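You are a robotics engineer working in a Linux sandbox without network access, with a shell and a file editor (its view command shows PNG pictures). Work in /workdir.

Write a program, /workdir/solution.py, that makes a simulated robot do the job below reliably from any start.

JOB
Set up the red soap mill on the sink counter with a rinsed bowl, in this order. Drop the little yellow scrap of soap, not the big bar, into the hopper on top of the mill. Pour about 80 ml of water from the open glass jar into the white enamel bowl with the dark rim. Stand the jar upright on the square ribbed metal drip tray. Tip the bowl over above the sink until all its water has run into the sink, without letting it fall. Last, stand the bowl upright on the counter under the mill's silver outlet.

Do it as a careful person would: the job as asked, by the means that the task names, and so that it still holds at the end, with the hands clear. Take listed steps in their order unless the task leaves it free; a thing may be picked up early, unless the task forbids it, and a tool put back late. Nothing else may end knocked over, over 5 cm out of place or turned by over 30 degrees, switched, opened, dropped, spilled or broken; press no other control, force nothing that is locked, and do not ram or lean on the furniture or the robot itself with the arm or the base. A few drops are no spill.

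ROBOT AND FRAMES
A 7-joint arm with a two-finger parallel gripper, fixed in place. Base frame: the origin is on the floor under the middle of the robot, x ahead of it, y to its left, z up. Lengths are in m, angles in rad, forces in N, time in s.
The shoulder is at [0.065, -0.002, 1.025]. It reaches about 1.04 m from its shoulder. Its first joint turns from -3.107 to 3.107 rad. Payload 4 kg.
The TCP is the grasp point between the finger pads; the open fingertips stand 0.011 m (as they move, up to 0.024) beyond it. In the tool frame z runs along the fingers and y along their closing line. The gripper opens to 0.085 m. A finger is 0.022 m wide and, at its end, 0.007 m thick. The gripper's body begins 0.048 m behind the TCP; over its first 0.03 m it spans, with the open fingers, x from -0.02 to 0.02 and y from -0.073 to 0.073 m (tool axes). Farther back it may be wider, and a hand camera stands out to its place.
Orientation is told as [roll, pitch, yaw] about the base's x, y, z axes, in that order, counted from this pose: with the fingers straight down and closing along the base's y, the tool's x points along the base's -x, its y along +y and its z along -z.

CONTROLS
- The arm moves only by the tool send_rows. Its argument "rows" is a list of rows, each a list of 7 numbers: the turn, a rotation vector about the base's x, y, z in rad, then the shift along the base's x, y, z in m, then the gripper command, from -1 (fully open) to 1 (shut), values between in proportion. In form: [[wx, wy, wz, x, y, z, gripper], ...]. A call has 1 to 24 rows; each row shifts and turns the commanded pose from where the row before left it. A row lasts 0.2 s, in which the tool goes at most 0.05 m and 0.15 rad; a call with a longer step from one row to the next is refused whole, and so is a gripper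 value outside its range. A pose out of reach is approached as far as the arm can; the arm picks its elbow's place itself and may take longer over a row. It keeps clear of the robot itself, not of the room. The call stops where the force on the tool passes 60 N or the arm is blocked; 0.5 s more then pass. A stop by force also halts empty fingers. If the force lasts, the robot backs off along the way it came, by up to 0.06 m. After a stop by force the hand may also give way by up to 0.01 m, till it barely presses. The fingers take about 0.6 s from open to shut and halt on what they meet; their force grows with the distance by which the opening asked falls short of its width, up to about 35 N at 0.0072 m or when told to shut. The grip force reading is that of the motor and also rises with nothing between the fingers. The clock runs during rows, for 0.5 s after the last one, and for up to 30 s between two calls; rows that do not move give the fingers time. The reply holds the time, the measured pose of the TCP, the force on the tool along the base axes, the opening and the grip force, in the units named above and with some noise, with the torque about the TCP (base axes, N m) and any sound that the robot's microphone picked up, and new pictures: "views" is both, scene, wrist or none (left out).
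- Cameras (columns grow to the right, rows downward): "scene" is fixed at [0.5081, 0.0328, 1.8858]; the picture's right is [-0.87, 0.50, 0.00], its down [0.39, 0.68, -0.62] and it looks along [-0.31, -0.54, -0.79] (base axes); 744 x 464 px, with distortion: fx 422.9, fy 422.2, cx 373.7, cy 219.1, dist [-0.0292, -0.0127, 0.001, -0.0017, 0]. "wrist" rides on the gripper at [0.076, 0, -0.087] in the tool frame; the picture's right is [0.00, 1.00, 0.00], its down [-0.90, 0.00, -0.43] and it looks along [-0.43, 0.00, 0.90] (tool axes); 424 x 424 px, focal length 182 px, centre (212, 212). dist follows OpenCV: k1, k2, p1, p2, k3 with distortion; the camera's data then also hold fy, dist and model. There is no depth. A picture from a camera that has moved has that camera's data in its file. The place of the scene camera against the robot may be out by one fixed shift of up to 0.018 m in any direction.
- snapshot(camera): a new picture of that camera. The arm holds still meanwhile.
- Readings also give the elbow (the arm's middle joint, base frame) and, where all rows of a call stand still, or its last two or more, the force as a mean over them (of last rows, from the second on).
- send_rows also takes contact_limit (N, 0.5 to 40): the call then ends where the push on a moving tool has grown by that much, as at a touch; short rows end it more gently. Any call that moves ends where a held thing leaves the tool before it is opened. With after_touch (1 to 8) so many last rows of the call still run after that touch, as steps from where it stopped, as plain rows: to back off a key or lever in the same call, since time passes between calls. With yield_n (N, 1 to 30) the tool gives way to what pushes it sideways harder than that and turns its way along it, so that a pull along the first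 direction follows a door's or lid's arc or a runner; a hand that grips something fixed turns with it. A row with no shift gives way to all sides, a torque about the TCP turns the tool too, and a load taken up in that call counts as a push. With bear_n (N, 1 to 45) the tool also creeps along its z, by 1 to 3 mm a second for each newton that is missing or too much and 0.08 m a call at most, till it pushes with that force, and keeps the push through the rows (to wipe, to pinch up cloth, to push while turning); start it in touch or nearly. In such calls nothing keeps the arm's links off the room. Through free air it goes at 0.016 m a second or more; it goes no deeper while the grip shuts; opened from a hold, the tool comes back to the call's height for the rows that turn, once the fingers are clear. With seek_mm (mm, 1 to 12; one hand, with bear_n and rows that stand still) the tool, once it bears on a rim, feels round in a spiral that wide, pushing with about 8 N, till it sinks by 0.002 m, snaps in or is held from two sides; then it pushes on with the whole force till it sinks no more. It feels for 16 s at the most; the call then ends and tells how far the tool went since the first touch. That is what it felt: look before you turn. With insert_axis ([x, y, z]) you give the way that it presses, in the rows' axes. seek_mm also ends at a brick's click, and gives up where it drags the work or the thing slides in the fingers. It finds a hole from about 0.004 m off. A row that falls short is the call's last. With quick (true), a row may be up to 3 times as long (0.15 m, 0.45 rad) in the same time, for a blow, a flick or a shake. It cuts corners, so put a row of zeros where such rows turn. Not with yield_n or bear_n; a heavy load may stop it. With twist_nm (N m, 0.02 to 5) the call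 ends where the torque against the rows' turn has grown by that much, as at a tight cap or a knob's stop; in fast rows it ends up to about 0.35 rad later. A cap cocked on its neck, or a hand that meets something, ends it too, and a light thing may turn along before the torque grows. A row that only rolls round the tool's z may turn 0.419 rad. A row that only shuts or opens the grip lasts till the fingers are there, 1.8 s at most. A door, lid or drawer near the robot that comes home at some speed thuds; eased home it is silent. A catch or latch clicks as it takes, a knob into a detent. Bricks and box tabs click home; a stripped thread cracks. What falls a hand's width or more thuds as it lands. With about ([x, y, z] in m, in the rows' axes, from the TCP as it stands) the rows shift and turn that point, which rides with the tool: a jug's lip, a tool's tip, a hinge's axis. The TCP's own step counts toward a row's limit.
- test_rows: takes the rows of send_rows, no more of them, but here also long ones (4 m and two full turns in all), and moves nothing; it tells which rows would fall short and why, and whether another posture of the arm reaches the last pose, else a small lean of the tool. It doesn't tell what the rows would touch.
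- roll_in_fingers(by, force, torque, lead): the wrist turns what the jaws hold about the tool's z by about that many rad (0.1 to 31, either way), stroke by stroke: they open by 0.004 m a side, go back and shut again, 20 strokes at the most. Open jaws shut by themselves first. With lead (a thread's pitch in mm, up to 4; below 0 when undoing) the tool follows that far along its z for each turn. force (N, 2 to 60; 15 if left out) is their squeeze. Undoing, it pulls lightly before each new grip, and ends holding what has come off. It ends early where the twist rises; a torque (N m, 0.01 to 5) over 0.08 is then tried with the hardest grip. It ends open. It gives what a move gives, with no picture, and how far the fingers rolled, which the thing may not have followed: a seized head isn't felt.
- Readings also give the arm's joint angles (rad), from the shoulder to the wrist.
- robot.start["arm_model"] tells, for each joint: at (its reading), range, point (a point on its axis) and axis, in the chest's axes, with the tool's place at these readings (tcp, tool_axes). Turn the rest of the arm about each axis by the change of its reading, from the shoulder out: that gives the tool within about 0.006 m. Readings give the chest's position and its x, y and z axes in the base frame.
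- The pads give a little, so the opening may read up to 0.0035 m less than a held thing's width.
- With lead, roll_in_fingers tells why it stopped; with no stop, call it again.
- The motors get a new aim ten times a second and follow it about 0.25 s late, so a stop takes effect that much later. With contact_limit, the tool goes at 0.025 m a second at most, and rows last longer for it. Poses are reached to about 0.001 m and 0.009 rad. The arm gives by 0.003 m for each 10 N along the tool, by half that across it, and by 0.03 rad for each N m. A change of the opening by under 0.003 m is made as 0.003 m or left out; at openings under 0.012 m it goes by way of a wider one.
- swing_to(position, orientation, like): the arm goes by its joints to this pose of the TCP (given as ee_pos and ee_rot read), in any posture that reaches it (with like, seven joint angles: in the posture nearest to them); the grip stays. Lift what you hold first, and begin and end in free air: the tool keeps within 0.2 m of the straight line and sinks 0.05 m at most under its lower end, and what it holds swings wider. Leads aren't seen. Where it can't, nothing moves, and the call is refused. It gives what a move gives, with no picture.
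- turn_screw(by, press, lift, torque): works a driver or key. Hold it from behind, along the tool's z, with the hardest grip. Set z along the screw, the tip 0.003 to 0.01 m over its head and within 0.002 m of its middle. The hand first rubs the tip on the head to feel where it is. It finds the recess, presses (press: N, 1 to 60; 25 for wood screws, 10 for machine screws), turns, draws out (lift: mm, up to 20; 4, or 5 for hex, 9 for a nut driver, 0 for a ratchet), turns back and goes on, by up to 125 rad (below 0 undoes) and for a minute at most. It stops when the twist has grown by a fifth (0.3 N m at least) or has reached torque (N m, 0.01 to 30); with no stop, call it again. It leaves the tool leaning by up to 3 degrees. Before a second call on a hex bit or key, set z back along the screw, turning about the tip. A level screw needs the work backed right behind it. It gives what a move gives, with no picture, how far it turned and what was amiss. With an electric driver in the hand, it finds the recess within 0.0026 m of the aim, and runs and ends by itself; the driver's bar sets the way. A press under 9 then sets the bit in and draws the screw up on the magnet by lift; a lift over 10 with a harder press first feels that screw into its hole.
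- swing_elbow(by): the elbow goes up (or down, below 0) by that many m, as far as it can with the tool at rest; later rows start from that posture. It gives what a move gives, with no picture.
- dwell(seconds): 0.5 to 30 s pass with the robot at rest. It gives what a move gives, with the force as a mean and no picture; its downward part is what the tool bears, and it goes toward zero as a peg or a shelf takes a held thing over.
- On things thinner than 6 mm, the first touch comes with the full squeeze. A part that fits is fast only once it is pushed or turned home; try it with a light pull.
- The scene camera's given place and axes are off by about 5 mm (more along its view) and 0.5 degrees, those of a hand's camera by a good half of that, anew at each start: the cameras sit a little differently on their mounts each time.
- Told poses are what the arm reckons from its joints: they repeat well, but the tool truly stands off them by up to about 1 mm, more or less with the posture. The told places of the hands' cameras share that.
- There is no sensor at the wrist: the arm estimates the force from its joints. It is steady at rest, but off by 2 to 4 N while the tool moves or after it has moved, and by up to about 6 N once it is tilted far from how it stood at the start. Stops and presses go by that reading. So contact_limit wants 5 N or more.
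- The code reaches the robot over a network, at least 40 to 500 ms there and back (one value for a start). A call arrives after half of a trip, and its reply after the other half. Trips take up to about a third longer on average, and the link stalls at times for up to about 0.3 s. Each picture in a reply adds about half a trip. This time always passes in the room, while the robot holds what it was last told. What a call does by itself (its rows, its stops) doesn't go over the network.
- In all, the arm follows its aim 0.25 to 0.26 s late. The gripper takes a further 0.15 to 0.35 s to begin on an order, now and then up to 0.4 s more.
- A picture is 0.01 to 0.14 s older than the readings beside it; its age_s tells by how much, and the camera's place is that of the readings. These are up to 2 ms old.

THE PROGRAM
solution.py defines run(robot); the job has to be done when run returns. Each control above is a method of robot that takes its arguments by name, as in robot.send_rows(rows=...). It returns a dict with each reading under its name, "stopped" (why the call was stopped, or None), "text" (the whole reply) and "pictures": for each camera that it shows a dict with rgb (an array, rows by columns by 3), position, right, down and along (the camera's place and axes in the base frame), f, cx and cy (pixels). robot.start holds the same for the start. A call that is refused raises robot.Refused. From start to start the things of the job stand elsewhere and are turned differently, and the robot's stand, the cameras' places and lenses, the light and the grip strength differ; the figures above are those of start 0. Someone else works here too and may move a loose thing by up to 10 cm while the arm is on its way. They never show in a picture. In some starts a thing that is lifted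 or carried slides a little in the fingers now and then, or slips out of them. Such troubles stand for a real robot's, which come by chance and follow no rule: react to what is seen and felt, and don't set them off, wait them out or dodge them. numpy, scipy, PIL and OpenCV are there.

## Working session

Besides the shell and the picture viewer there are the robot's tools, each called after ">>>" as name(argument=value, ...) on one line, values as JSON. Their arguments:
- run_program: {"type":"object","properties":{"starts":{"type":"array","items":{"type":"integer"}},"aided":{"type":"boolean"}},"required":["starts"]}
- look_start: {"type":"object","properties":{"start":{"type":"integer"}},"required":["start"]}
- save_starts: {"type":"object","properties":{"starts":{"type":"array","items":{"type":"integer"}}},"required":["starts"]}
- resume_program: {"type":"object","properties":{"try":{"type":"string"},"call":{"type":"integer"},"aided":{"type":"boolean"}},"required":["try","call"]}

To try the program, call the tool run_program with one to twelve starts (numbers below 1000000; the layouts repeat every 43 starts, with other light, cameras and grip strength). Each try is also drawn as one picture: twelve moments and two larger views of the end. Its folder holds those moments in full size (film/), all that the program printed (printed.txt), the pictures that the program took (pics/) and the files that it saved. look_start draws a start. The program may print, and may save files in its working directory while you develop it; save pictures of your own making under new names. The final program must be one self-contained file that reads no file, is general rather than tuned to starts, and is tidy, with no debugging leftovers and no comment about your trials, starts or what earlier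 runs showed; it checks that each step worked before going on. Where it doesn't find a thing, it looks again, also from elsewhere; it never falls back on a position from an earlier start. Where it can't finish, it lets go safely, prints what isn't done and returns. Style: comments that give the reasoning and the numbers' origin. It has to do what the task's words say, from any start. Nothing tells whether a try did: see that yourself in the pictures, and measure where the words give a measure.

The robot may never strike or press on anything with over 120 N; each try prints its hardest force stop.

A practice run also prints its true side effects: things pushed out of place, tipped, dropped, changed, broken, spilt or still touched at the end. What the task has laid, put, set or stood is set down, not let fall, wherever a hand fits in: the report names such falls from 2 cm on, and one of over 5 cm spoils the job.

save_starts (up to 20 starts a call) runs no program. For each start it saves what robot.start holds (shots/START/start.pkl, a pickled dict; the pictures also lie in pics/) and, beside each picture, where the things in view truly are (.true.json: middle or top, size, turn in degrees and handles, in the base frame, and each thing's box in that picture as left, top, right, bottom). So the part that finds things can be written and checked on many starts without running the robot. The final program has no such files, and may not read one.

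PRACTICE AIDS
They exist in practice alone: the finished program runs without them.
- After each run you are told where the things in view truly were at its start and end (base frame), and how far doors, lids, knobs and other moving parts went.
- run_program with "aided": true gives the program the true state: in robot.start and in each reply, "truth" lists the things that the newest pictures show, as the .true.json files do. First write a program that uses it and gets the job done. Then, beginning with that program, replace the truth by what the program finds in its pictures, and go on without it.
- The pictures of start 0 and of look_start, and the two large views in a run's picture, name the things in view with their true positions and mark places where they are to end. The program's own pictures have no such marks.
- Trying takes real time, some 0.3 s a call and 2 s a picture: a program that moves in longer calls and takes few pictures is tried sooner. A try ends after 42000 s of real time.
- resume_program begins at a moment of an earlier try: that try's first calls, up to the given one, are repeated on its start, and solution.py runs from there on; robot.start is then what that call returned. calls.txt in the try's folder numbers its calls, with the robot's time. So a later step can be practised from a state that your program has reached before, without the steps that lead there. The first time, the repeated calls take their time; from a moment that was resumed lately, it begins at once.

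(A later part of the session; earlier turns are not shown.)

```bash
cd /workdir && cat parts/f_motion.py parts/g_eyes.py
```

```text
# ---------------------------------------------------------------------------------- moving

ROW_TIME = 0.2


def eased(count):
    """Count shares of a way, the last one whole, with a soft start and end."""
    return (1 - np.cos(np.linspace(0, np.pi, count + 1)[1:])) / 2


class Motion:
    """Sends moves to the robot and keeps its last readings."""

    def __init__(self, robot):
        self.robot, self.arm = robot, Arm(robot.start)
        self.rng = np.random.default_rng(0)
        self.grip = -1.0
        self.note(robot.start)

    def note(self, reply):
        self.q, self.p = np.array(reply['joint angles']), np.array(reply['ee_pos'])
        self.R = Rotation.from_euler('xyz', reply['ee_rot']).as_matrix() @ TOOL_DOWN
        self.width = reply['width']
        return reply.get('stopped')

    def send(self, rows, **options):
        """Tells why the robot stopped early, or None."""
        rows = np.c_[rows, np.full(len(rows), self.grip)]
        for first in range(0, len(rows), 24):
            stopped = self.note(self.robot.send_rows(rows=rows[first:first + 24].tolist(), **options))
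            if stopped:
                return stopped
        return None

    def through(self, ps, Rs, **options):
        """Through these poses, a row for each."""
        ps, Rs = np.vstack([self.p, ps]), np.concatenate([[self.R], Rs])
        stopped = self.send(np.c_[turn_between(Rs[:-1], Rs[1:]), np.diff(ps, axis=0)], **options)
        if not stopped and (norm(self.p - ps[-1]) > 0.008 or norm(turn_between(self.R, Rs[-1])) > 0.06):
            return 'the arm fell short'
        return stopped

    def glide(self, ps, Rs, speed=0.16, spin=0.55, **options):
        """Through these poses, starting and ending softly so that water doesn't slosh."""
        ps, Rs = np.vstack([self.p, ps]), np.concatenate([[self.R], np.reshape(Rs, (-1, 3, 3))])
        spans = np.maximum(norm(np.diff(ps, axis=0)) / speed, norm(turn_between(Rs[:-1], Rs[1:])) / spin)
        times = np.r_[0, np.cumsum(spans + 1e-6)]
        at = times[-1] * eased(int(times[-1] * np.pi / 2 / ROW_TIME) + 2)
        return self.through(np.stack([np.interp(at, times, column) for column in ps.T], 1),
                            Slerp(times, Rotation.from_matrix(Rs))(at).as_matrix(), **options)

    def go(self, ps, Rs, **options):
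        stopped = self.glide(ps, Rs, **options)
        if stopped:
            raise Failed(f'a move was stopped ({stopped})')

    def follow(self, ps, Rs, **options):
        """Along a route, with a halt at each corner so that none is cut."""
        for p, R in zip(ps, Rs):
            if norm(p - self.p) > 0.0015 or norm(turn_between(self.R, R)) > 0.012:
                self.go(p, R, **options)

    def swing(self, space, end, hold):
        """By the joints to a posture. Tells whether there was a clear way."""
        for direct in (True, False, False):
            vias = plan_swing(space, self.q, end, hold, self.rng, direct)
            if vias is None:
                return False
            try:
                for via in vias:
                    for q in swing_legs(self.arm, self.q, via):
                        self.swing_leg(q)
                return True
            except self.robot.Refused:
                continue
        return False

    def swing_leg(self, q):
        p, R, _, _ = self.arm.forward(q[None])
        angles = Rotation.from_matrix(R[0] @ TOOL_DOWN).as_euler('xyz')
        stopped = self.note(self.robot.swing_to(position=p[0].tolist(), orientation=angles.tolist(),
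                                                like=q.tolist()))
        if stopped or np.abs(self.q - q).max() > 0.2:
            raise Failed(f'a swing ended elsewhere ({stopped})')

    def open_to(self, width):
        self.grip = float(np.clip(1 - 2 * width / OPEN, -1, 1))
        self.send(np.zeros((4, 6)))

    def wait(self, seconds):
        self.note(self.robot.dwell(seconds=seconds))


# ---------------------------------------------------------------------------------- the eyes

class Eyes:
    """Keeps places, where the things stand, up to date from the pictures."""

    def __init__(self, robot, motion):
        self.robot, self.motion = robot, motion
        self.places, self.errors = {}, {}
        self.mounts = {'wrist': np.zeros(6)}
        self.first_looks = []

    def snapshot(self, camera):
        return self.robot.snapshot(camera=camera)['pictures'][camera]

    def view(self, camera, picture=None, load_balls=np.zeros((0, 4))):
        balls = np.vstack([self.motion.arm.balls(self.motion.q, self.motion.width), load_balls])
        return View(picture or self.snapshot(camera), balls, self.mounts.get(camera, np.zeros(6)))

    def find_room(self, pictures):
        """Look for the mill in the reddest places within the arm's reach. Tells whether it is there."""
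        views = [self.view(camera, picture) for camera, picture in pictures.items()]
        tiles = grid(np.arange(-1, 1.01, 0.03), np.arange(-1, 1.01, 0.03), [0])
        tiles = tiles[(norm(tiles) > 0.3) & (norm(tiles) < 1.05)]
        tiles[:, 2] = bearing(tiles)
        fits = []
        for view in views:
            red = np.nan_to_num(view.sample('red', 3, foot(tiles) + 0.18 * UP))
            # The robot stands before the counter, which rules out half of the turns.
            fits += [fit_room(views, lead, (12, 6, 3))
                     for lead in leads(view, 'mill', tiles[np.argsort(-red)[:25]], range(-150, 0, 20))]
        score, places = max(fits, key=lambda fit: fit[0], default=(0, None))
        if score > LOOKS['mill'][2]:
            self.places.update(places)
        return 'room' in self.places

    def calibrate_wrist(self, picture):
        """The open pads tell how the wrist camera sits; its pictures then give the room."""
        motion = self.motion
        self.first_looks.append((picture, motion.p, motion.R, motion.arm.balls(motion.q, motion.width)))
        self.mounts['wrist'] = mount = mount_from(
            [(View(picture, []), SHAPES['pads'], p, R) for picture, p, R, _ in self.first_looks],
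            (0.0025, 0.003), (6, 3, 1.5))
        if 'room' in self.places:
            views = [View(picture, balls, mount) for picture, _, _, balls in self.first_looks]
            self.places.update(fit_room(views, self.places['mill'], (8, 4, 2, 1.5))[1])

    def look(self, cameras, names, load_balls):
        pictures = {camera: self.snapshot(camera) for camera in cameras
                    if camera == 'wrist' or len(self.first_looks) >= 2}
        if len(self.first_looks) < 3:
            self.calibrate_wrist(pictures['wrist'])
        if 'scene' in pictures and 'scene' not in self.mounts:
            # The scene camera is set right by what the wrist camera has found.
            view = self.view('scene', pictures['scene'])
            self.mounts['scene'] = mount_from(
                [(view, SHAPES[name], foot(place), yawed(place[2])) for name, place in self.places.items()],
                (0.012, 0.008), (8, 4, 2, 1.5))
        views = [self.view(camera, picture, load_balls) for camera, picture in pictures.items()]
        for name in names:
            solids = [solid for other, place in self.places.items() if other != name
                      for solid in (room_solids(place) if other == 'room' else thing_solids(other, place))
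                      if solid.name not in ('counter', 'drawers', 'tray')]
            if name not in self.places:
                self.find(name, views, solids)
                continue
            view = self.check(name, views, solids)
            # From afar the glass may be too faint to see: that alone doesn't mean that it has gone.
            if view and not self.find(name, views, solids) and (
                    name != 'jar' or view.pixel(foot(self.places[name])) < 0.0018):
                del self.places[name]

    def check(self, name, views, solids):
        """Check a thing in the sharpest view that should show it; return that view if it doesn't."""
        place = self.places[name]
        on_tray = name != 'tray' and 'tray' in self.places and norm(place[:2] - self.places['tray'][:2]) < TRAY_HALF
        p, R = standing(np.r_[place, on_tray * TRAY_FLOOR])
        for view in sorted(views, key=lambda view: view.pixel(p)):
            # Seen at less than 20 degrees, things hide each other and their distance is unsure.
            # Of the bowl's rim a short arc is enough, and from the pouring hand no more shows.
            if ((view.position - p)[2] > 0.34 * norm(view.position - p)
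                    and Match(view, SHAPES[name], p, R, 2).shown(p, R, solids).mean()
                    > (0.28 if name == 'bowl' else 0.55)):
                seen = Sighting(view, name, place, solids, on_tray * TRAY_FLOOR)
                moved = norm(seen.place[:2] - place[:2]) > seen.error + self.errors[name] + 0.002
                if seen.score < seen.needed * (1 if moved else 0.55):
                    return view
                if moved or seen.error <= self.errors[name]:
                    self.note(name, seen.place, seen.error)
                break
        return None

    def find(self, name, views, solids):
        """Search the counter between the sink and its right end, short of the ledge with the big bar."""
        room = self.places['room']
        tiles = to_world(room, grid(np.arange(0.3, 1, 0.1), np.arange(0.05, 0.5 if name == 'tray' else 0.4, 0.1),
                                    [0])) + [0, 0, room[2]]
        turns = {'soap': range(0, 180, 45), 'pusher': range(0, 180, 45), 'tray': range(0, 90, 15)}.get(name, [0])
        for view in views:
            sightings = [Sighting(view, name, lead, solids) for lead in leads(view, name, tiles, turns)]
            for seen in sorted(sightings, key=lambda seen: -seen.score):
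                if (seen.score > seen.needed and seen.error < 0.009
                        and norm(tiles[:, :2] - seen.place[:2]).min() < 0.072):
                    self.note(name, seen.place, seen.error)
                    return True
        return False

    def note(self, name, place, error):
        self.places[name], self.errors[name] = place, error

    def in_hand(self, view, name, hold_p, hold_R):
        """How the load lies in the hand, or None if it isn't seen there. Between flat pads it can
        mostly slide along them and turn about their closing line."""
        p, R = self.motion.p, self.motion.R
        doubt = np.array([0.008, 0.002, 0.008, 0.05 if name == 'bowl' else 0.005, 0.15, 0.005])

        def holds(slips):
            spin = turn(slips[..., 3:])
            return slips[..., :3] + apply(spin, hold_p), spin @ hold_R

        def poses(slips):
            at, axes = holds(slips)
            return p + at @ R.T, R @ axes

        def fitted(stages, free):
            slip = np.zeros(6)
            for gap, share, count in stages:
                match = Match(view, SHAPES[name], *poses(slip), max(gap / pixel, 1.6))
                slip = climb(lambda slips: match(*poses(slips)) - 0.03 * np.log1p(norm(4 * slips / doubt) ** 2),
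                             slip, share * free * doubt, count)
            shown = match.shown(*poses(slip), [])
            return match.edges(*poses(slip[None]))[0, shown].sum() / max(shown.sum(), 0.4 * len(shown)), slip

        # Near where it was, and far and wide; the latter has to fit clearly better to be believed.
        # The jar's ring tells its lean less well than the grip did, so near by it may only shift.
        pixel, needed = view.pixel(p + R @ (hold_p + LOOKS[name][0] * hold_R[:, 2])), LOOKS[name][2]
        stages = [(0.004, 1, 1500), (0.002, 0.25, 300), (0.0008, 0.1, 300)]
        near, wide = fitted(stages[1:], np.repeat([1, name != 'jar'], 3)), fitted(stages, 1)
        if wide[0] > max(needed, near[0] + 0.07):
            return holds(wide[1])
        return holds(near[1]) if near[0] > 0.6 * needed else None

    def water_level(self, view, hold_p, hold_R, low, high):
        """The water's height in the held, upright jar if it shows between low and high, else None.
        Its surface is a disc that looks wettest at the meniscus. Going up the far wall, the level
        is where that falls off from high up, by 0.035 or more within 5 mm."""
        p, axis = self.motion.p + self.motion.R @ hold_p, self.motion.R @ hold_R[:, 2]
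        levels = np.arange(low - 0.012, high + 0.006, 0.00025)
        arc = WATER_R * heading(bearing(p - view.position) + np.linspace(-0.7, 0.7, 29))
        wet = gaussian_filter1d(np.median(view.sample('wet', 0.5, p + levels[:, None, None] * axis + arc), 1), 2)
        fall = wet[:-20] - wet[20:]
        if fall.max() < 0.035:
            return None
        top = np.argmax(np.where(fall < 0.035, -np.inf, wet[:-20] + fall))
        level = levels[top + np.argmax(wet[top:] < wet[top] - 0.03)]
        return level if low < level < high else None

    def soap_in_hopper(self):
        """Yellow shows in the hopper's opening (the empty one is red and grey), and none on its rim."""
        view = self.view('wrist')
        flat = grid(np.linspace(-1.1, 1.1, 23), np.linspace(-1.1, 1.1, 23))
        points = to_world(self.places['mill'], vec(*(flat * HOPPER_HALF).T, HOPPER_Z))
        yellow = view.sample('yellow', 1, points) > np.median(view.colours['yellow']) + 0.07
        out = np.abs(flat).max(1)
        return yellow[out < 0.95].mean() > 0.03 and yellow[out > 1.05].mean() < 0.12
```

```bash
cd /workdir && cat parts/h_job.py
```

```text
# ---------------------------------------------------------------------------------- the job

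THINGS = ('bowl', 'jar', 'tray', 'pusher', 'soap')
POUR_ML = 80
ML_PER_M = 2790     # of level: the jar is 59.6 mm wide inside
BRINK = POUR_TILTS[4]   # the water is still well short of the lip
MOVED = 0.005       # a thing found this far from where a plan had it calls for a new plan


def pouring_tilt(level):
    """The tilt at which the pour's 1.6 s pause leaves the water at this level, to about 1.5 mm.
    The jar lies nearly level then, so each degree counts for 4 mm."""
    return min(np.radians(88 + (0.041 - level) / 0.00395), POUR_TILTS[-1])


class Job:
    """The steps. Each can be begun again after a failure, whatever the hand then holds."""

    def __init__(self, robot):
        self.start, self.motion = robot.start, Motion(robot)
        self.arm = self.motion.arm
        self.eyes = Eyes(robot, self.motion)
        self.places = self.eyes.places
        self.wanted = list(THINGS)      # what stands on the counter and has to be kept track of
        self.held = self.hold_p = self.hold_R = self.least_width = None
        self.first_level = self.level = self.aim = None     # of the water in the jar

    # ------------------------------------------------------------------------------ looking

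    def look(self, cameras=('wrist', 'scene')):
        """Look from where the arm stands. Tells whether anything has moved or gone."""
        before, balls = dict(self.places), np.zeros((0, 4))
        if self.held:
            (p,), (R,) = self.here().load_pose()
            balls = np.c_[p + LOAD_BALLS[self.held][:, :3] @ R.T, LOAD_BALLS[self.held][:, 3]]
        self.eyes.look(cameras, [name for name in self.wanted if name != self.held], balls)
        return any(name not in self.places or name not in before
                   or norm(self.places[name][:2] - before[name][:2]) > MOVED
                   for name in {*before, *self.places})

    def missing(self):
        return [name for name in self.wanted if name not in self.places and name != self.held]

    def survey(self, least=0):
        """Look over the counter from one place after another till everything is found."""
        earlier = []
        for x, y in [(0.5, 0.2), (0.7, 0.2), (0.62, 0.1), (0.4, 0.25), (0.65, 0.3), (0.8, 0.12),
                     (0.55, 0.15), (0.45, 0.1)]:
            if len(earlier) >= least and not self.missing():
                return
            earlier.append(self.look_down_at(to_world(self.places['room'], [x, y, COUNTER_Z + 0.03]), earlier))
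            self.look()
        if self.missing() == ['pusher']:    # only something to keep clear of
            self.wanted.remove('pusher')
        if self.missing():
            raise Failed("I can't find the " + ' or the '.join(self.missing()))

    def check_hold(self):
        """See that the load is still in the fingers, and how it lies there now. Tells whether it
        has slid."""
        if self.motion.width < self.least_width:
            name, self.held = self.held, None
            raise Failed(f'the {name} is not in the fingers')
        hold = self.eyes.in_hand(self.eyes.view('wrist'), self.held, self.hold_p, self.hold_R)
        if hold is None:    # the opening tells that it is there, though the camera can't make it out
            return False
        seen_at = LOOKS[self.held][0]
        slid = (norm(hold[0] - self.hold_p + seen_at * (hold[1] - self.hold_R)[:, 2]) > 0.004
                or norm(turn_between(self.hold_R, hold[1])) > 0.07)
        self.hold_p, self.hold_R = hold
        return slid

    def look_down_at(self, target, earlier):
        """Take the wrist camera to where it sees target, and return that place."""
        places = dict(self.places)
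        if 'jar' in self.missing():
            places['unseen'] = places['room']
        ways = lookouts(self.arm, places, target, earlier)
        return self.swing(ways, Space(self.arm, places, self.motion.width), 0.25).camera[0]

    def rise(self, height, angle=0.0):
        """Up, and round about the vertical, for a better view, if that way is clear."""
        space = Space(self.arm, self.places, self.motion.width, load=self.held)
        way = self.here().straight(space, self.motion.p[None] + height * UP, yawed([angle]) @ self.motion.R)
        self.motion.go(way.p, way.R)

    # ------------------------------------------------------------------------------ handling

    def here(self):
        """The present state as a way to plan on from."""
        return Ways.one(q=self.motion.q, p=self.motion.p, R=self.motion.R, hold_p=self.hold_p,
                        hold_R=self.hold_R).begin_route()

    def swing(self, ways, space, haste=0.1):
        """Go to the start of the best of these ways that can be got to, and return that way."""
        ways.cost = ways.cost + haste * np.abs(ways.first_q - self.motion.q).max(1)
        ways = ways.best(6, each=np.round(ways.first_q / 0.3))
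        for i in range(len(ways)):
            if self.motion.swing(space, ways.first_q[i], (self.hold_p, self.hold_R)):
                return ways[[i]]
        raise Failed('there is no clear way for the arm')

    def take(self, name, plan):
        """Have this thing in hand, by a grip that suits plan; make room first if there is none."""
        if self.held == name:
            return
        self.survey()
        try:
            ways = plan(self.arm, self.places)
        except Failed:
            other, spot, moving = clearing(self.arm, self.places, plan,
                                           [n for n in ('jar', 'bowl') if n in self.places])
            self.pick(other, moving, moving(self.arm, self.places))
            self.set_down(lambda here: spot_stands(here, self.arm, self.places, other, spot))
            self.survey()
            ways = plan(self.arm, self.places)
        self.pick(name, plan, ways)

    def approach(self, p, R):
        """In to a grip by short steps, with a look after each. Tells whether the fingers got there
        with all things still in place; if not, they have been drawn back."""
        start = self.motion.p
        for goal in np.linspace(start, p, int(norm(p - start) / 0.03) + 2)[1:]:
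            stopped = self.motion.glide(goal, R, contact_limit=12)
            if self.look(['wrist']) or (stopped and norm(self.motion.p - p) > 0.004):
                self.motion.go(start, R, speed=0.08)
                self.look()
                return False
        return True

    def pick(self, name, plan, ways):
        for _ in range(4):
            planned = self.places[name]
            self.motion.open_to(ways.opening[0])
            way = self.swing(ways, Space(self.arm, self.places, ways.opening[0]))
            if not self.look():
                # The close look is the better one: move the route along with the thing.
                ps = to_world(self.places[name], to_local(planned, way.pick_p[0]))
                Rs = yawed(self.places[name][2] - planned[2]) @ way.pick_R[0]
                self.motion.follow(ps[:1], Rs[:1])
                if self.approach(ps[1], Rs[1]):
                    break
            self.survey()
            ways = plan(self.arm, self.places)
        else:
            raise Failed(f"the fingers don't get round the {name}")
        self.motion.open_to(way.size[0] - 0.01)     # 7 mm short gives the full squeeze
        self.held, self.hold_p, self.hold_R = name, way.hold_p[0], way.hold_R[0]
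        self.least_width = max(way.size[0] - 0.007, 0.0018)     # the pads give by up to 3.5 mm
        del self.places[name]
        self.motion.follow(ps[2:], Rs[2:], speed=0.08)
        self.check_hold()

    def carry(self, plan):
        """Carry the load along the best of plan's ways, and again if things have moved meanwhile."""
        for _ in range(4):
            way, ps, Rs = plan(self.here())
            self.motion.follow(ps, Rs)
            slid = self.check_hold()
            if not self.look() and not slid:
                way.hold_p, way.hold_R = self.hold_p[None], self.hold_R[None]
                return way
            self.look_for_missing()
        raise Failed("things don't stay in place")

    def look_for_missing(self):
        """With a load in hand: from higher up, where the arm hides less."""
        for _ in range(2):
            if self.missing():
                self.rise(0.09)
                self.look()
        if self.missing():
            raise Failed('I have lost sight of the ' + self.missing()[0])

    def set_down(self, plan):
        """Stand the load where plan says, let go, draw back, and see that it stands there."""
        def to_above(here):
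            way = plan(here).best(1)
            return way, way.route_p[0, :-2], way.route_R[0, :-2]

        way, name = self.carry(to_above), self.held
        (p,), (R,) = way.tool_for(way.spot, yawed(way.facing))
        if self.motion.glide(p + 0.006 * UP, R, speed=0.03, contact_limit=8) is None:
            self.motion.glide(p - 0.001 * UP, R, speed=0.008, contact_limit=6)
        if self.motion.p[2] > p[2] + 0.008:
            self.motion.go(p + LIFT * UP, R)
            raise Failed(f'the {name} met something on the way down')
        self.motion.open_to(RELEASE_WIDTH[name])
        self.held = None
        self.eyes.note(name, vec(*way.spot[0, :2], way.facing[0] * (name == 'soap')), 0.005)
        self.motion.go(stand_off(self.motion.p, R), R, speed=0.08)
        self.look()
        self.survey()

    def put_aside(self):
        spot = next(free_spots(self.arm, self.places, self.held, 1, self.motion.p), None)
        if spot is None:
            raise Failed(f'there is no free spot for the {self.held}')
        self.set_down(lambda here: spot_stands(here, self.arm, self.places, self.held, spot))

    def back_off(self):
        """Open, and draw back along the fingers if anything may be near them."""
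        motion = self.motion
        shut = motion.width < OPEN - 0.005
        motion.open_to(OPEN if motion.width > 0.04 else 0.045)
        if shut and motion.p[2] < HOPPER_Z or Space(self.arm, self.places).judge(motion.q[None])[2] > 0.5:
            motion.glide(stand_off(motion.p, motion.R), motion.R, contact_limit=12)

    def recover(self):
        """After a failure: put down what is held, get clear, and look again."""
        if 'room' not in self.places:
            return
        if self.held and self.motion.width < self.least_width:
            self.held = None
        if self.held:
            self.check_hold()
            self.put_aside()
        else:
            self.back_off()
            self.look()
            self.survey()

    def let_go(self):
        """On giving up: leave the load on a free spot, or else lower it till it rests."""
        try:
            if self.held:
                self.put_aside()
        except Failed:
            if self.held:
                self.motion.glide(vec(*self.motion.p[:2], COUNTER_Z), self.motion.R, contact_limit=6)
                self.held = None
                self.back_off()

    # ------------------------------------------------------------------------------ the steps

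    def find_things(self):
        if not self.eyes.first_looks:
            self.eyes.calibrate_wrist(self.start['pictures']['wrist'])
            self.eyes.find_room(self.start['pictures'])
        # With nothing known of the room the hand only goes up a little and turns on the spot.
        for height, angle in ((0.15, 0), (0, 0.7), (0, -1.4), (0, 0.7)):
            if 'room' not in self.places:
                self.rise(height * (self.motion.p[2] < 1.25), angle)
                self.eyes.find_room({camera: self.eyes.snapshot(camera) for camera in ('wrist', 'scene')})
        if 'room' not in self.places:
            raise Failed("I can't find the mill")
        self.survey(least=2)

    def drop_soap(self):
        self.take('soap', soap_grips)
        for _ in range(4):
            ways = soap_drops(self.here(), self.arm, self.places, self.motion.width)
            away = np.abs(ways.first_q - self.motion.q).max(1)
            ways.cost = ways.cost + np.minimum(3 * away, 1)
            if away[np.argmin(ways.cost)] < 0.1:
                break
            self.swing(ways, Space(self.arm, self.places, self.motion.width, load='soap'))
            self.check_hold()
            self.look()
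        else:
            raise Failed("the scrap doesn't stay put in the fingers")
        way = ways.best(1)
        self.motion.follow(way.route_p[0], way.route_R[0], contact_limit=10)
        self.motion.open_to(self.motion.width + 0.02)
        self.held = None
        self.motion.go(way.route_p[0, 0], way.route_R[0, 0])
        if not self.eyes.soap_in_hopper():
            self.look_down_at(vec(*self.places['mill'][:2], HOPPER_Z), [])
            if not self.eyes.soap_in_hopper():
                raise Failed("the scrap isn't in the hopper")
        self.wanted.remove('soap')

    def pour(self):
        def to_bowl(here):
            ways = pours(here, self.arm, self.places, 72).best(10)
            ways.index = np.arange(len(ways))
            way = ways[tray_stands(ways, self.arm, self.places, 100).best(1).index]
            return way, way.route_p[0], way.route_R[0]

        self.take('jar', jar_ways)
        way = None
        for _ in range(6):
            way = way or self.carry(to_bowl)
            if self.first_level is None:
                self.first_level = self.level = self.measure_level(way, 0.045, 0.092)
                if self.level is None:
                    raise Failed("I can't see the water in the jar")
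                self.aim = self.level - POUR_ML / ML_PER_M
            # A top-up of less than 12 ml would only be a trickle, and no surer than the pour.
            poured = (self.first_level - self.level) * ML_PER_M
            if poured > POUR_ML - 12:
                print(f'Poured about {poured:.0f} ml.')
                return
            if not self.pour_once(way):
                way = None
        raise Failed("the water doesn't run as it should")

    def measure_level(self, way, low, high):
        self.motion.wait(1)     # for the water to settle
        level = self.eyes.water_level(self.eyes.view('wrist'), way.hold_p[0], way.hold_R[0], low, high)
        if level is None:
            self.rise(0.04)     # before another background
            level = self.eyes.water_level(self.eyes.view('wrist'), way.hold_p[0], way.hold_R[0], low, high)
        return level

    def pour_once(self, way):
        """One brisk pour; a slow trickle would run down the outside of the glass. Tells whether
        the bowl and the jar were where they should be."""
        def poses(tilts):
            return map(np.concatenate, zip(*(pour_pose(way, self.places['bowl'], t) for t in tilts)))

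        ps, Rs = poses(POUR_TILTS[POUR_TILTS <= BRINK])
        self.motion.follow(ps[:1], Rs[:1])
        try:
            self.motion.go(ps, Rs)
            if self.check_hold() | self.look():     # a last look just before the water runs
                return False
            # Over, a pause, and back, all in one call, so that the network has no say in the amount.
            self.level = self.aim
            stopped = self.motion.through(*poses(
                BRINK + (pouring_tilt(self.aim) - BRINK) * np.r_[eased(8), np.ones(8), 1 - eased(8)]))
        finally:
            self.motion.go(ps[::-1], Rs[::-1])
        slid = self.check_hold()
        if slid:
            way.hold_p, way.hold_R = self.hold_p[None], self.hold_R[None]
        # A level that shows nowhere above the aim has sunk behind the label's near side.
        self.level = self.measure_level(way, self.aim - 0.012, self.first_level + 0.003) or self.aim
        if not stopped:
            self.aim -= (self.level - self.aim) / 2
        return not slid and not stopped

    def stand_jar(self):
        self.take('jar', lambda arm, places: tray_stands(
            varied(jar_grips(arm, places, MOVING_GRIPS), 30), arm, places, 200))
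        self.set_down(lambda here: tray_stands(here, self.arm, self.places, 150))
        if np.abs(to_local(self.places['tray'], foot(self.places['jar']))[:2]).max() > 0.042:
            raise Failed("the jar isn't wholly on the tray")

    def tip_bowl(self):
        def to_sink(here):
            ways = tips(here, self.arm, self.places, 100).best(15)
            ways.index = np.arange(len(ways))
            way = ways[outlet_stands(ways, self.arm, self.places, 120).best(1).index]
            return way, way.route_p[0], way.route_R[0]

        self.take('bowl', bowl_ways)
        way = self.carry(to_sink)
        ps, Rs = map(np.concatenate, zip(*(tip_pose(way, self.places['room'], t) for t in TIP_TILTS)))
        self.motion.follow(ps[:1], Rs[:1])
        try:
            self.motion.go(ps, Rs, spin=0.4)
            self.motion.wait(3)
            # The wall lies level at a tilt of 73 degrees; well past that, no water stays.
            self.check_hold()
            if self.here().load_pose()[1][0, 2, 2] > np.cos(np.radians(100)):
                raise Failed("the bowl didn't tip over")
        finally:
            self.motion.go(ps[::-1], Rs[::-1])
        self.check_hold()

    def stand_bowl(self):
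        self.take('bowl', lambda arm, places: outlet_stands(
            varied(bowl_grips(arm, places), 50), arm, places, 200))
        self.set_down(lambda here: outlet_stands(here, self.arm, self.places, 24))
        if norm(foot(self.places['bowl']) - outlet_spot(self.places)) > 0.015:
            raise Failed("the bowl isn't under the outlet")


def run(robot):
    job = Job(robot)
    steps = [('finding the things', job.find_things),
             ('the soap scrap into the hopper', job.drop_soap),
             ('80 ml into the bowl', job.pour),
             ('the jar onto the tray', job.stand_jar),
             ('the bowl emptied over the sink', job.tip_bowl),
             ('the bowl under the outlet', job.stand_bowl)]
    for number, (title, step) in enumerate(steps):
        for attempt in range(5):
            try:
                if attempt:
                    job.recover()
                step()
                break
            except Failed as why:
                print(f'{title}: {why}')
        else:
            job.let_go()
            print('Not done:', '; '.join(title for title, _ in steps[number:]))
            return
    print('All steps are done.')
```

```bash
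cd /workdir && cat parts/e_see.py
```

```text
# ---------------------------------------------------------------------------------- pictures

class View:
    """A picture with its camera. Colours are taken as differences of logarithms and only ever
    compared across an edge, so exposure and colour cast drop out."""

    def __init__(self, picture, robot_balls, mount=np.zeros(6)):
        """mount: the camera's shift and turn from its given place, in its own axes."""
        axes = np.array([picture[key] for key in ('right', 'down', 'along')]).T
        self.position, self.axes = picture['position'] + axes @ mount[:3], axes @ turn(mount[3:])
        self.f = np.float32([picture['f'], picture.get('fy', picture['f'])])
        self.centre = np.float32([picture['cx'], picture['cy']]) - 0.5
        rgb = np.float32(picture['rgb'])
        if 'dist' in picture:
            K = np.array([[self.f[0], 0, self.centre[0]], [0, self.f[1], self.centre[1]], [0, 0, 1]])
            maps = cv2.initUndistortRectifyMap(K, np.array(picture['dist']), None, K, rgb.shape[1::-1],
                                               cv2.CV_32FC1)
            rgb = cv2.remap(rgb, *maps, cv2.INTER_CUBIC, borderMode=cv2.BORDER_REPLICATE).clip(0)
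        r, g, b = np.log(rgb + 15).transpose(2, 0, 1)   # the 15 quiets the grain in dark parts
        self.colours = {'red': r - g, 'blue': b - r, 'yellow': g - b - np.abs(r - g),
                        'green': g - (r + b) / 2, 'dark': -(r + g + b) / 3}
        # Dark, with thin glints filled in: the tray's rim and ribs shine.
        self.colours['matt'] = cv2.morphologyEx(self.colours['dark'], cv2.MORPH_CLOSE,
                                                cv2.getStructuringElement(cv2.MORPH_ELLIPSE, (9, 9)))
        # Water is blue-green and darker than the white counter. In this mix, fitted to pictures of
        # the jar, its edge shows before any background, and the label's edge hardly does.
        self.colours['wet'] = self.colours['blue'] + 0.5 * self.colours['green'] + 0.15 * self.colours['dark']
        self.blurred = {}
        self.robot = np.zeros(r.shape, np.uint8)
        for *centre, radius in robot_balls:
            outline = self.project(centre + radius * BALL)
            if norm(centre - self.position) > radius + 0.01 and np.abs(outline).max() < 5000:
                cv2.fillConvexPoly(self.robot, cv2.convexHull(np.int32(outline)), 1)

    def pixel(self, point):
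        """What a pixel spans at that distance."""
        return norm(point - self.position) / self.f[0]

    def project(self, points):
        """Pixels of points; those behind the camera come out far off the picture."""
        local = np.float32(points - self.position) @ np.float32(self.axes)
        return local[..., :2] / np.maximum(local[..., 2:], 1e-4) * self.f + self.centre

    def sample(self, colour, blur, points):
        """NaN off the picture, and for shades of grey on the robot, which is itself black and white."""
        if (colour, blur) not in self.blurred:
            image = cv2.GaussianBlur(self.colours[colour], (0, 0), blur)
            self.blurred[colour, blur] = np.where(self.robot * (colour in ('dark', 'matt')), np.nan, image)
        pixels = self.project(points).reshape(len(points), -1, 2).clip(-9, 9999)
        return cv2.remap(self.blurred[colour, blur], pixels, None, cv2.INTER_LINEAR,
                         borderValue=np.nan).reshape(points.shape[:-1])

    def shows(self, points, solids):
        """Which points lie in the picture with neither the robot nor a solid before them."""
        free = np.isfinite(self.sample('dark', 1, points))
        line = points + np.linspace(0.02, 0.98, 50)[:, None, None] * (self.position - points)
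        for solid in solids:
            free &= solid.distance(line).min(0) > 0
        return free


BALL = np.vstack([circle(np.sqrt(1 - z * z), z, 10) for z in (-0.92, -0.55, 0, 0.55, 0.92)])


def slab(x, y, z, chamfer=0.0):
    """Corners of a box with these half sizes in x and y, between the heights z."""
    return np.vstack([grid((-x, x), (chamfer - y, y - chamfer), z),
                      grid((chamfer - x, x - chamfer), (-y, y), z)])


def upright(x, radius, z):
    return np.vstack([circle(radius, height, 24) for height in z]) + [x, 0, 0]


def lying(x, radius, z):
    return upright(0, radius, x)[:, ::-1] + z * UP


class Hull:
    """A convex part, known by its corners, that has more of a colour than what lies round it.
    step: the contrast that counts as a clear edge."""

    def __init__(self, colour, step, corners):
        self.colour, self.step, self.corners = colour, step, corners

    def sides(self, eye, centre):
        """The sides of the outline as seen from eye: their ends, and the outward normals of the
        planes through them and the eye."""
        rays = self.corners - eye
        sight = (centre - eye) / norm(centre - eye)
        across = np.linalg.svd([sight])[2][1:]
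        flat = rays @ across.T / np.maximum(rays @ sight, 1e-3)[:, None]
        a = self.corners[cv2.convexHull(np.float32(1000 * flat), returnPoints=False).ravel()]
        b = np.roll(a, -1, 0)
        normals = np.cross(a - eye, b - eye)
        normals *= (np.sign(normals @ (eye - self.corners.mean(0))) / (norm(normals) + 1e-12))[:, None]
        return a, b, normals

    def probes(self, eye, angle, others, count):
        a, b, normals = self.sides(eye, self.corners.mean(0))
        ends = np.cumsum(norm(np.cross(a - eye, b - eye)) + 1e-12)
        at = (np.arange(count) + 0.5) / count * ends[-1]
        side = np.searchsorted(ends, at)
        share = (ends[side] - at) / np.diff(np.r_[0, ends])[side]
        points = b[side] + share[:, None] * (a - b)[side]
        gap = angle * norm(points - eye)[:, None] * normals[side]
        free = np.ones(count, bool)
        for other in others:        # no edge shows where parts overlap
            free &= ((points + gap - eye) @ other.sides(eye, other.corners.mean(0))[2].T).max(1) > 0
        return np.array([[points - gap], [points + gap]])[:, :, free]


class Ring:
    """A level ring of round section. It has to stand out from both its sides; if it is shiny, it
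    may do so either way."""

    def __init__(self, colour, step, radius, height, thickness, shiny=False):
        self.colour, self.step, self.shiny = colour, step, shiny
        self.radius, self.height, self.half = radius, height, thickness / 2

    def probes(self, eye, angle, others, count):
        points = circle(self.radius, self.height, count)
        across = np.cross(np.cross(UP, points), points - eye)
        across = np.array([across, -across]) / norm(across)[:, None]
        gap = angle * norm(points - eye)[:, None]
        return points + across * np.array([np.maximum(self.half - gap, 0), self.half + gap])[:, None]


class Lines:
    """Straight edges (from, to, toward the darker side), whatever the view."""

    def __init__(self, step, edges):
        self.colour, self.step, self.edges = 'dark', step, np.array(edges, float)

    def probes(self, eye, angle, others, count):
        a, b, toward = self.edges.transpose(1, 0, 2)
        ends = np.cumsum(norm(b - a))
        at = (np.arange(count) + 0.5) / count * ends[-1]
        side = np.searchsorted(ends, at)
        points = b[side] + ((ends[side] - at) / norm(b - a)[side])[:, None] * (a - b)[side]
        across = np.cross((b - a)[side], points - eye)
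        across *= (np.sign((across * toward[side]).sum(1)) / norm(across))[:, None]
        gap = angle * norm(points - eye)[:, None] * across
        return np.array([[points + gap], [points - gap]])


def level_edges(corners, closed, side):
    """Edges along corners in the counter's plane, darker on their left (side 1) or right (-1)."""
    a = np.c_[corners, np.zeros(len(corners))]
    return [(p, q, side * np.cross(UP, q - p)) for p, q in zip(a, np.roll(a, -1, 0) if closed else a[1:])]


# What the things look like, from their foot. The parts' sizes were fitted to close-up pictures.
SHAPES = {
    'soap': [Hull('yellow', 0.17, slab(0.0192, 0.0122, (0.0036, 0.0098), 0.0035))],
    'jar': [Ring('yellow', 0.08, JAR_RING_R, JAR_RING_H, 0.0033),
            Ring('dark', 0.2, JAR_RING_R, JAR_RING_H, 0.0033, shiny=True),
            Hull('green', 0.025, upright(0, JAR_R, (0.002, 0.138)))],      # the glass tints a little
    'bowl': [Ring('dark', 0.3, BOWL_R, BOWL_H + 0.0004, 0.004),
             Ring('blue', 0.08, BOWL_R, BOWL_H + 0.0004, 0.004)],
    'tray': [Hull('matt', 0.3, slab(0.0835, 0.0835, (0, 0.0128), 0.0064))],
    'pusher': [Hull('dark', 0.8, slab(0.0252, 0.0181, (0, 0.0214))),
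               Hull('red', 0.5, upright(0, 0.013, (0.0624, 0.079)))],
    'mill': [Hull('red', 0.5, slab(0.0311, 0.0242, (0.15, 0.2174))),       # hopper
             Hull('red', 0.5, lying((-0.043, 0.047), 0.0352, 0.145)),      # drum
             Hull('red', 0.5, upright(0.024, 0.019, (0.01, 0.12))),        # column
             Hull('red', 0.5, upright(0.0305, 0.0488, (0, 0.0117))),       # foot
             Hull(None, 0, lying((-0.082, -0.043), 0.037, 0.145))],        # outlet
    'room': [Lines(0.25, level_edges([(-0.6, 0), (1.047, 0), (1.047, 0.5)], False, -1)
                   + level_edges([(-0.2695, 0.091), (0.2695, 0.091), (0.2695, 0.5995), (-0.2695, 0.5995)],
                                 True, 1))],
    # The tips and the far edges of the open pads, in the tool frame.
    'pads': [Lines(0.5, [np.array(edge) * [1, side, 1] for side in (1, -1) for edge in (
        [(0.006, 0.0426, 0.0108), (-0.006, 0.0426, 0.0108), (0, 0, -1)],
        [(-0.011, 0.0426, 0.005), (-0.011, 0.0426, -0.023), (1, 0, 0)])])],
}


class Match:
    """Tells how well a shape fits a view, for poses near a given one: by the contrast between
    points gap pixels inside and outside its outline, from 0 (no edge) to nearly 1."""

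    def __init__(self, view, shape, p, R, gap, count=48):
        self.view, self.blur, self.parts = view, round(0.5 * gap + 0.1, 1), []
        eye = (view.position - p) @ R
        for part in shape:
            if part.colour:
                others = [other for other in shape if isinstance(other, Hull) and other is not part
                          and other.colour in (part.colour, None)]
                probes = part.probes(eye, gap / view.f[0], others, count)
                if probes.size:
                    self.parts.append((part, np.float32(probes)))

    def edges(self, p, R):
        """For poses p, R: each probe's share."""
        found = []
        for part, probes in self.parts:
            points = np.float32(p)[:, None] + probes.reshape(-1, 3) @ np.float32(inverse(R))
            values = self.view.sample(part.colour, self.blur, points).reshape(len(p), *probes.shape[:-1])
            contrast = (values[:, 0] - values[:, 1]) / part.step
            if isinstance(part, Ring) and part.shiny:
                contrast *= np.sign(contrast[:, :1])
            contrast = contrast.min(1)
            found.append(np.tanh(np.nan_to_num(contrast).clip(-0.1)))
        return np.hstack(found) if found else np.zeros((len(p), 1))

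    def __call__(self, p, R):
        return self.edges(p, R).mean(1)

    def shown(self, p, R, solids):
        """Which probes should show at this pose."""
        if not self.parts:
            return np.zeros(1, bool)
        return self.view.shows(p + np.vstack([probes[0, 0] for _, probes in self.parts]) @ R.T, solids)


def climb(score, mean, spread, count=160, rounds=5):
    """The cross-entropy method: try values at random, narrow down on the best eighth, repeat."""
    rng, root = np.random.default_rng(0), np.diag(spread)
    for _ in range(rounds):
        tries = np.vstack([mean, mean + rng.standard_normal((count, len(mean))) @ root.T])
        best = tries[np.argsort(-score(tries), kind='stable')[:20]]
        weights = np.log(20.5 / np.arange(1, 21))
        mean = np.average(best, 0, weights)
        root = 1.3 * np.linalg.cholesky(np.cov(best.T, aweights=weights) + np.diag(spread * 0.01 + 1e-9) ** 2)
    return mean


def standing(places):
    """The feet and axes of things at these places (x, y, yaw, height over the counter)."""
    return vec(places[..., 0], places[..., 1], COUNTER_Z + places[..., 3]), yawed(places[..., 2])


# For each thing: the height at which it shows most, its radius if its turn matters, and the score
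# needed to find it anew. What is expected at a place is confirmed by half that score.
LOOKS = {'mill': (0.13, 0.05, 0.7), 'tray': (0.006, 0.1, 0.62), 'bowl': (BOWL_H, np.inf, 0.35),
         'jar': (JAR_RING_H, np.inf, 0.33), 'soap': (0.006, 0.015, 0.6), 'pusher': (0.03, 0.02, 0.55)}


class Sighting:
    """The best fit of a standing thing near a rough place: place, score (over the part of its
    outline that should show) and error (how far off it could be and fit nearly as well)."""

    def __init__(self, view, name, place, solids, base=0.0):
        height, radius, self.needed = LOOKS[name]
        pixel = view.pixel(foot(place) + height * UP)
        fit = np.r_[place, base]
        # The cameras' errors are taken up by letting the thing float by a millimetre or two.
        for gap in (max(3, 0.004 / pixel), max(1.6, 0.0012 / pixel)):
            match = Match(view, SHAPES[name], *standing(fit), gap)
            fit = climb(lambda fits: match(*standing(fits)) - ((fits[:, 3] - base) / 0.02) ** 2,
                        fit, gap * pixel * np.array([1, 1, 1 / radius, 0.3]))
        shown = match.shown(*standing(fit), solids)
        self.place = fit[:3]
        self.score = match.edges(*standing(fit[None]))[0, shown].sum() / max(shown.sum(), 0.6 * len(shown))
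        far, angle, z = grid(0.0007 * 1.35 ** np.arange(13), EVERY_20, [-0.0015, 0, 0.0015]).T
        scores = match.edges(*standing(fit + np.c_[far[:, None] * heading(angle), z]))[:, shown].sum(1)
        slack = 0.1 if name == 'tray' else 0.2      # the tray's long plain edges score more evenly
        self.error = far[scores >= scores.max() - slack * abs(scores.max())].max()


def leads(view, name, tiles, turns):
    """Rough places where a thing may stand on these 10 cm tiles, turned by one of turns against
    its tile: the six likeliest."""
    found = []
    for tile in tiles:
        middle = foot(tile) + LOOKS[name][0] * UP
        if not view.shows(middle + circle(0.05, 0, 8), []).any():
            continue
        spacing = max(2 * view.pixel(middle), 0.003)
        steps = np.arange(spacing / 2 - 0.05, 0.05, spacing)
        feet = to_world(tile, grid(steps, steps, [COUNTER_Z]))
        for yaw in tile[2] + np.radians(turns):
            match = Match(view, SHAPES[name], foot(tile), yawed(yaw), spacing / view.pixel(middle), 20)
            scores = match(feet, yawed([yaw]))
            found.append((-scores.max(), *feet[np.argmax(scores), :2], yaw))
    return [np.array(lead[1:]) for lead in sorted(found)[:6]]


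def fit_room(views, mill, gaps):
    """The mill is screwed to the counter, so it is fitted together with the counter's edges, which
    give its turn far better than it does alone. Returns the score and both places."""
    def places(mills):
        return {'mill': mills, 'room': mills - apply(yawed(mills[..., 2]), MILL_AT)}

    def score(mills):
        at = places(mills)
        return sum(match(foot(at[name]), yawed(mills[:, 2])) for name, match in matches)

    for gap in gaps:
        matches = [(name, Match(view, SHAPES[name], foot(place), yawed(place[2]), gap, count))
                   for (name, place), count in zip(places(mill).items(), (24, 150)) for view in views]
        mill = climb(score, mill, gap * np.array([0.002, 0.002, 0.01]), count=250)
    return score(mill[None])[0], places(mill)


def mount_from(sights, doubt, gaps):
    """How a camera sits on its mount, from (view, shape, p, R) of shapes whose poses are known.
    doubt: how far it may be off, in m and rad."""
    mount, doubt = np.zeros(6), np.repeat(doubt, 3)
    for gap in gaps:
        matches = [(view, Match(view, shape, p, R, gap), p, R) for view, shape, p, R in sights]

        def score(mounts):
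            total = 0
            for view, match, p, R in matches:   # moving the camera is moving the shape the other way
                back = view.axes @ turn(-mounts[:, 3:]) @ view.axes.T
                total += match(view.position + apply(back, p - view.position - mounts[:, :3] @ view.axes.T), back @ R)
            return total / len(matches) - 0.005 * ((mounts / doubt) ** 2).sum(1)

        mount = climb(score, mount, doubt * gap / gaps[0], count=300, rounds=6)
    return mount
```

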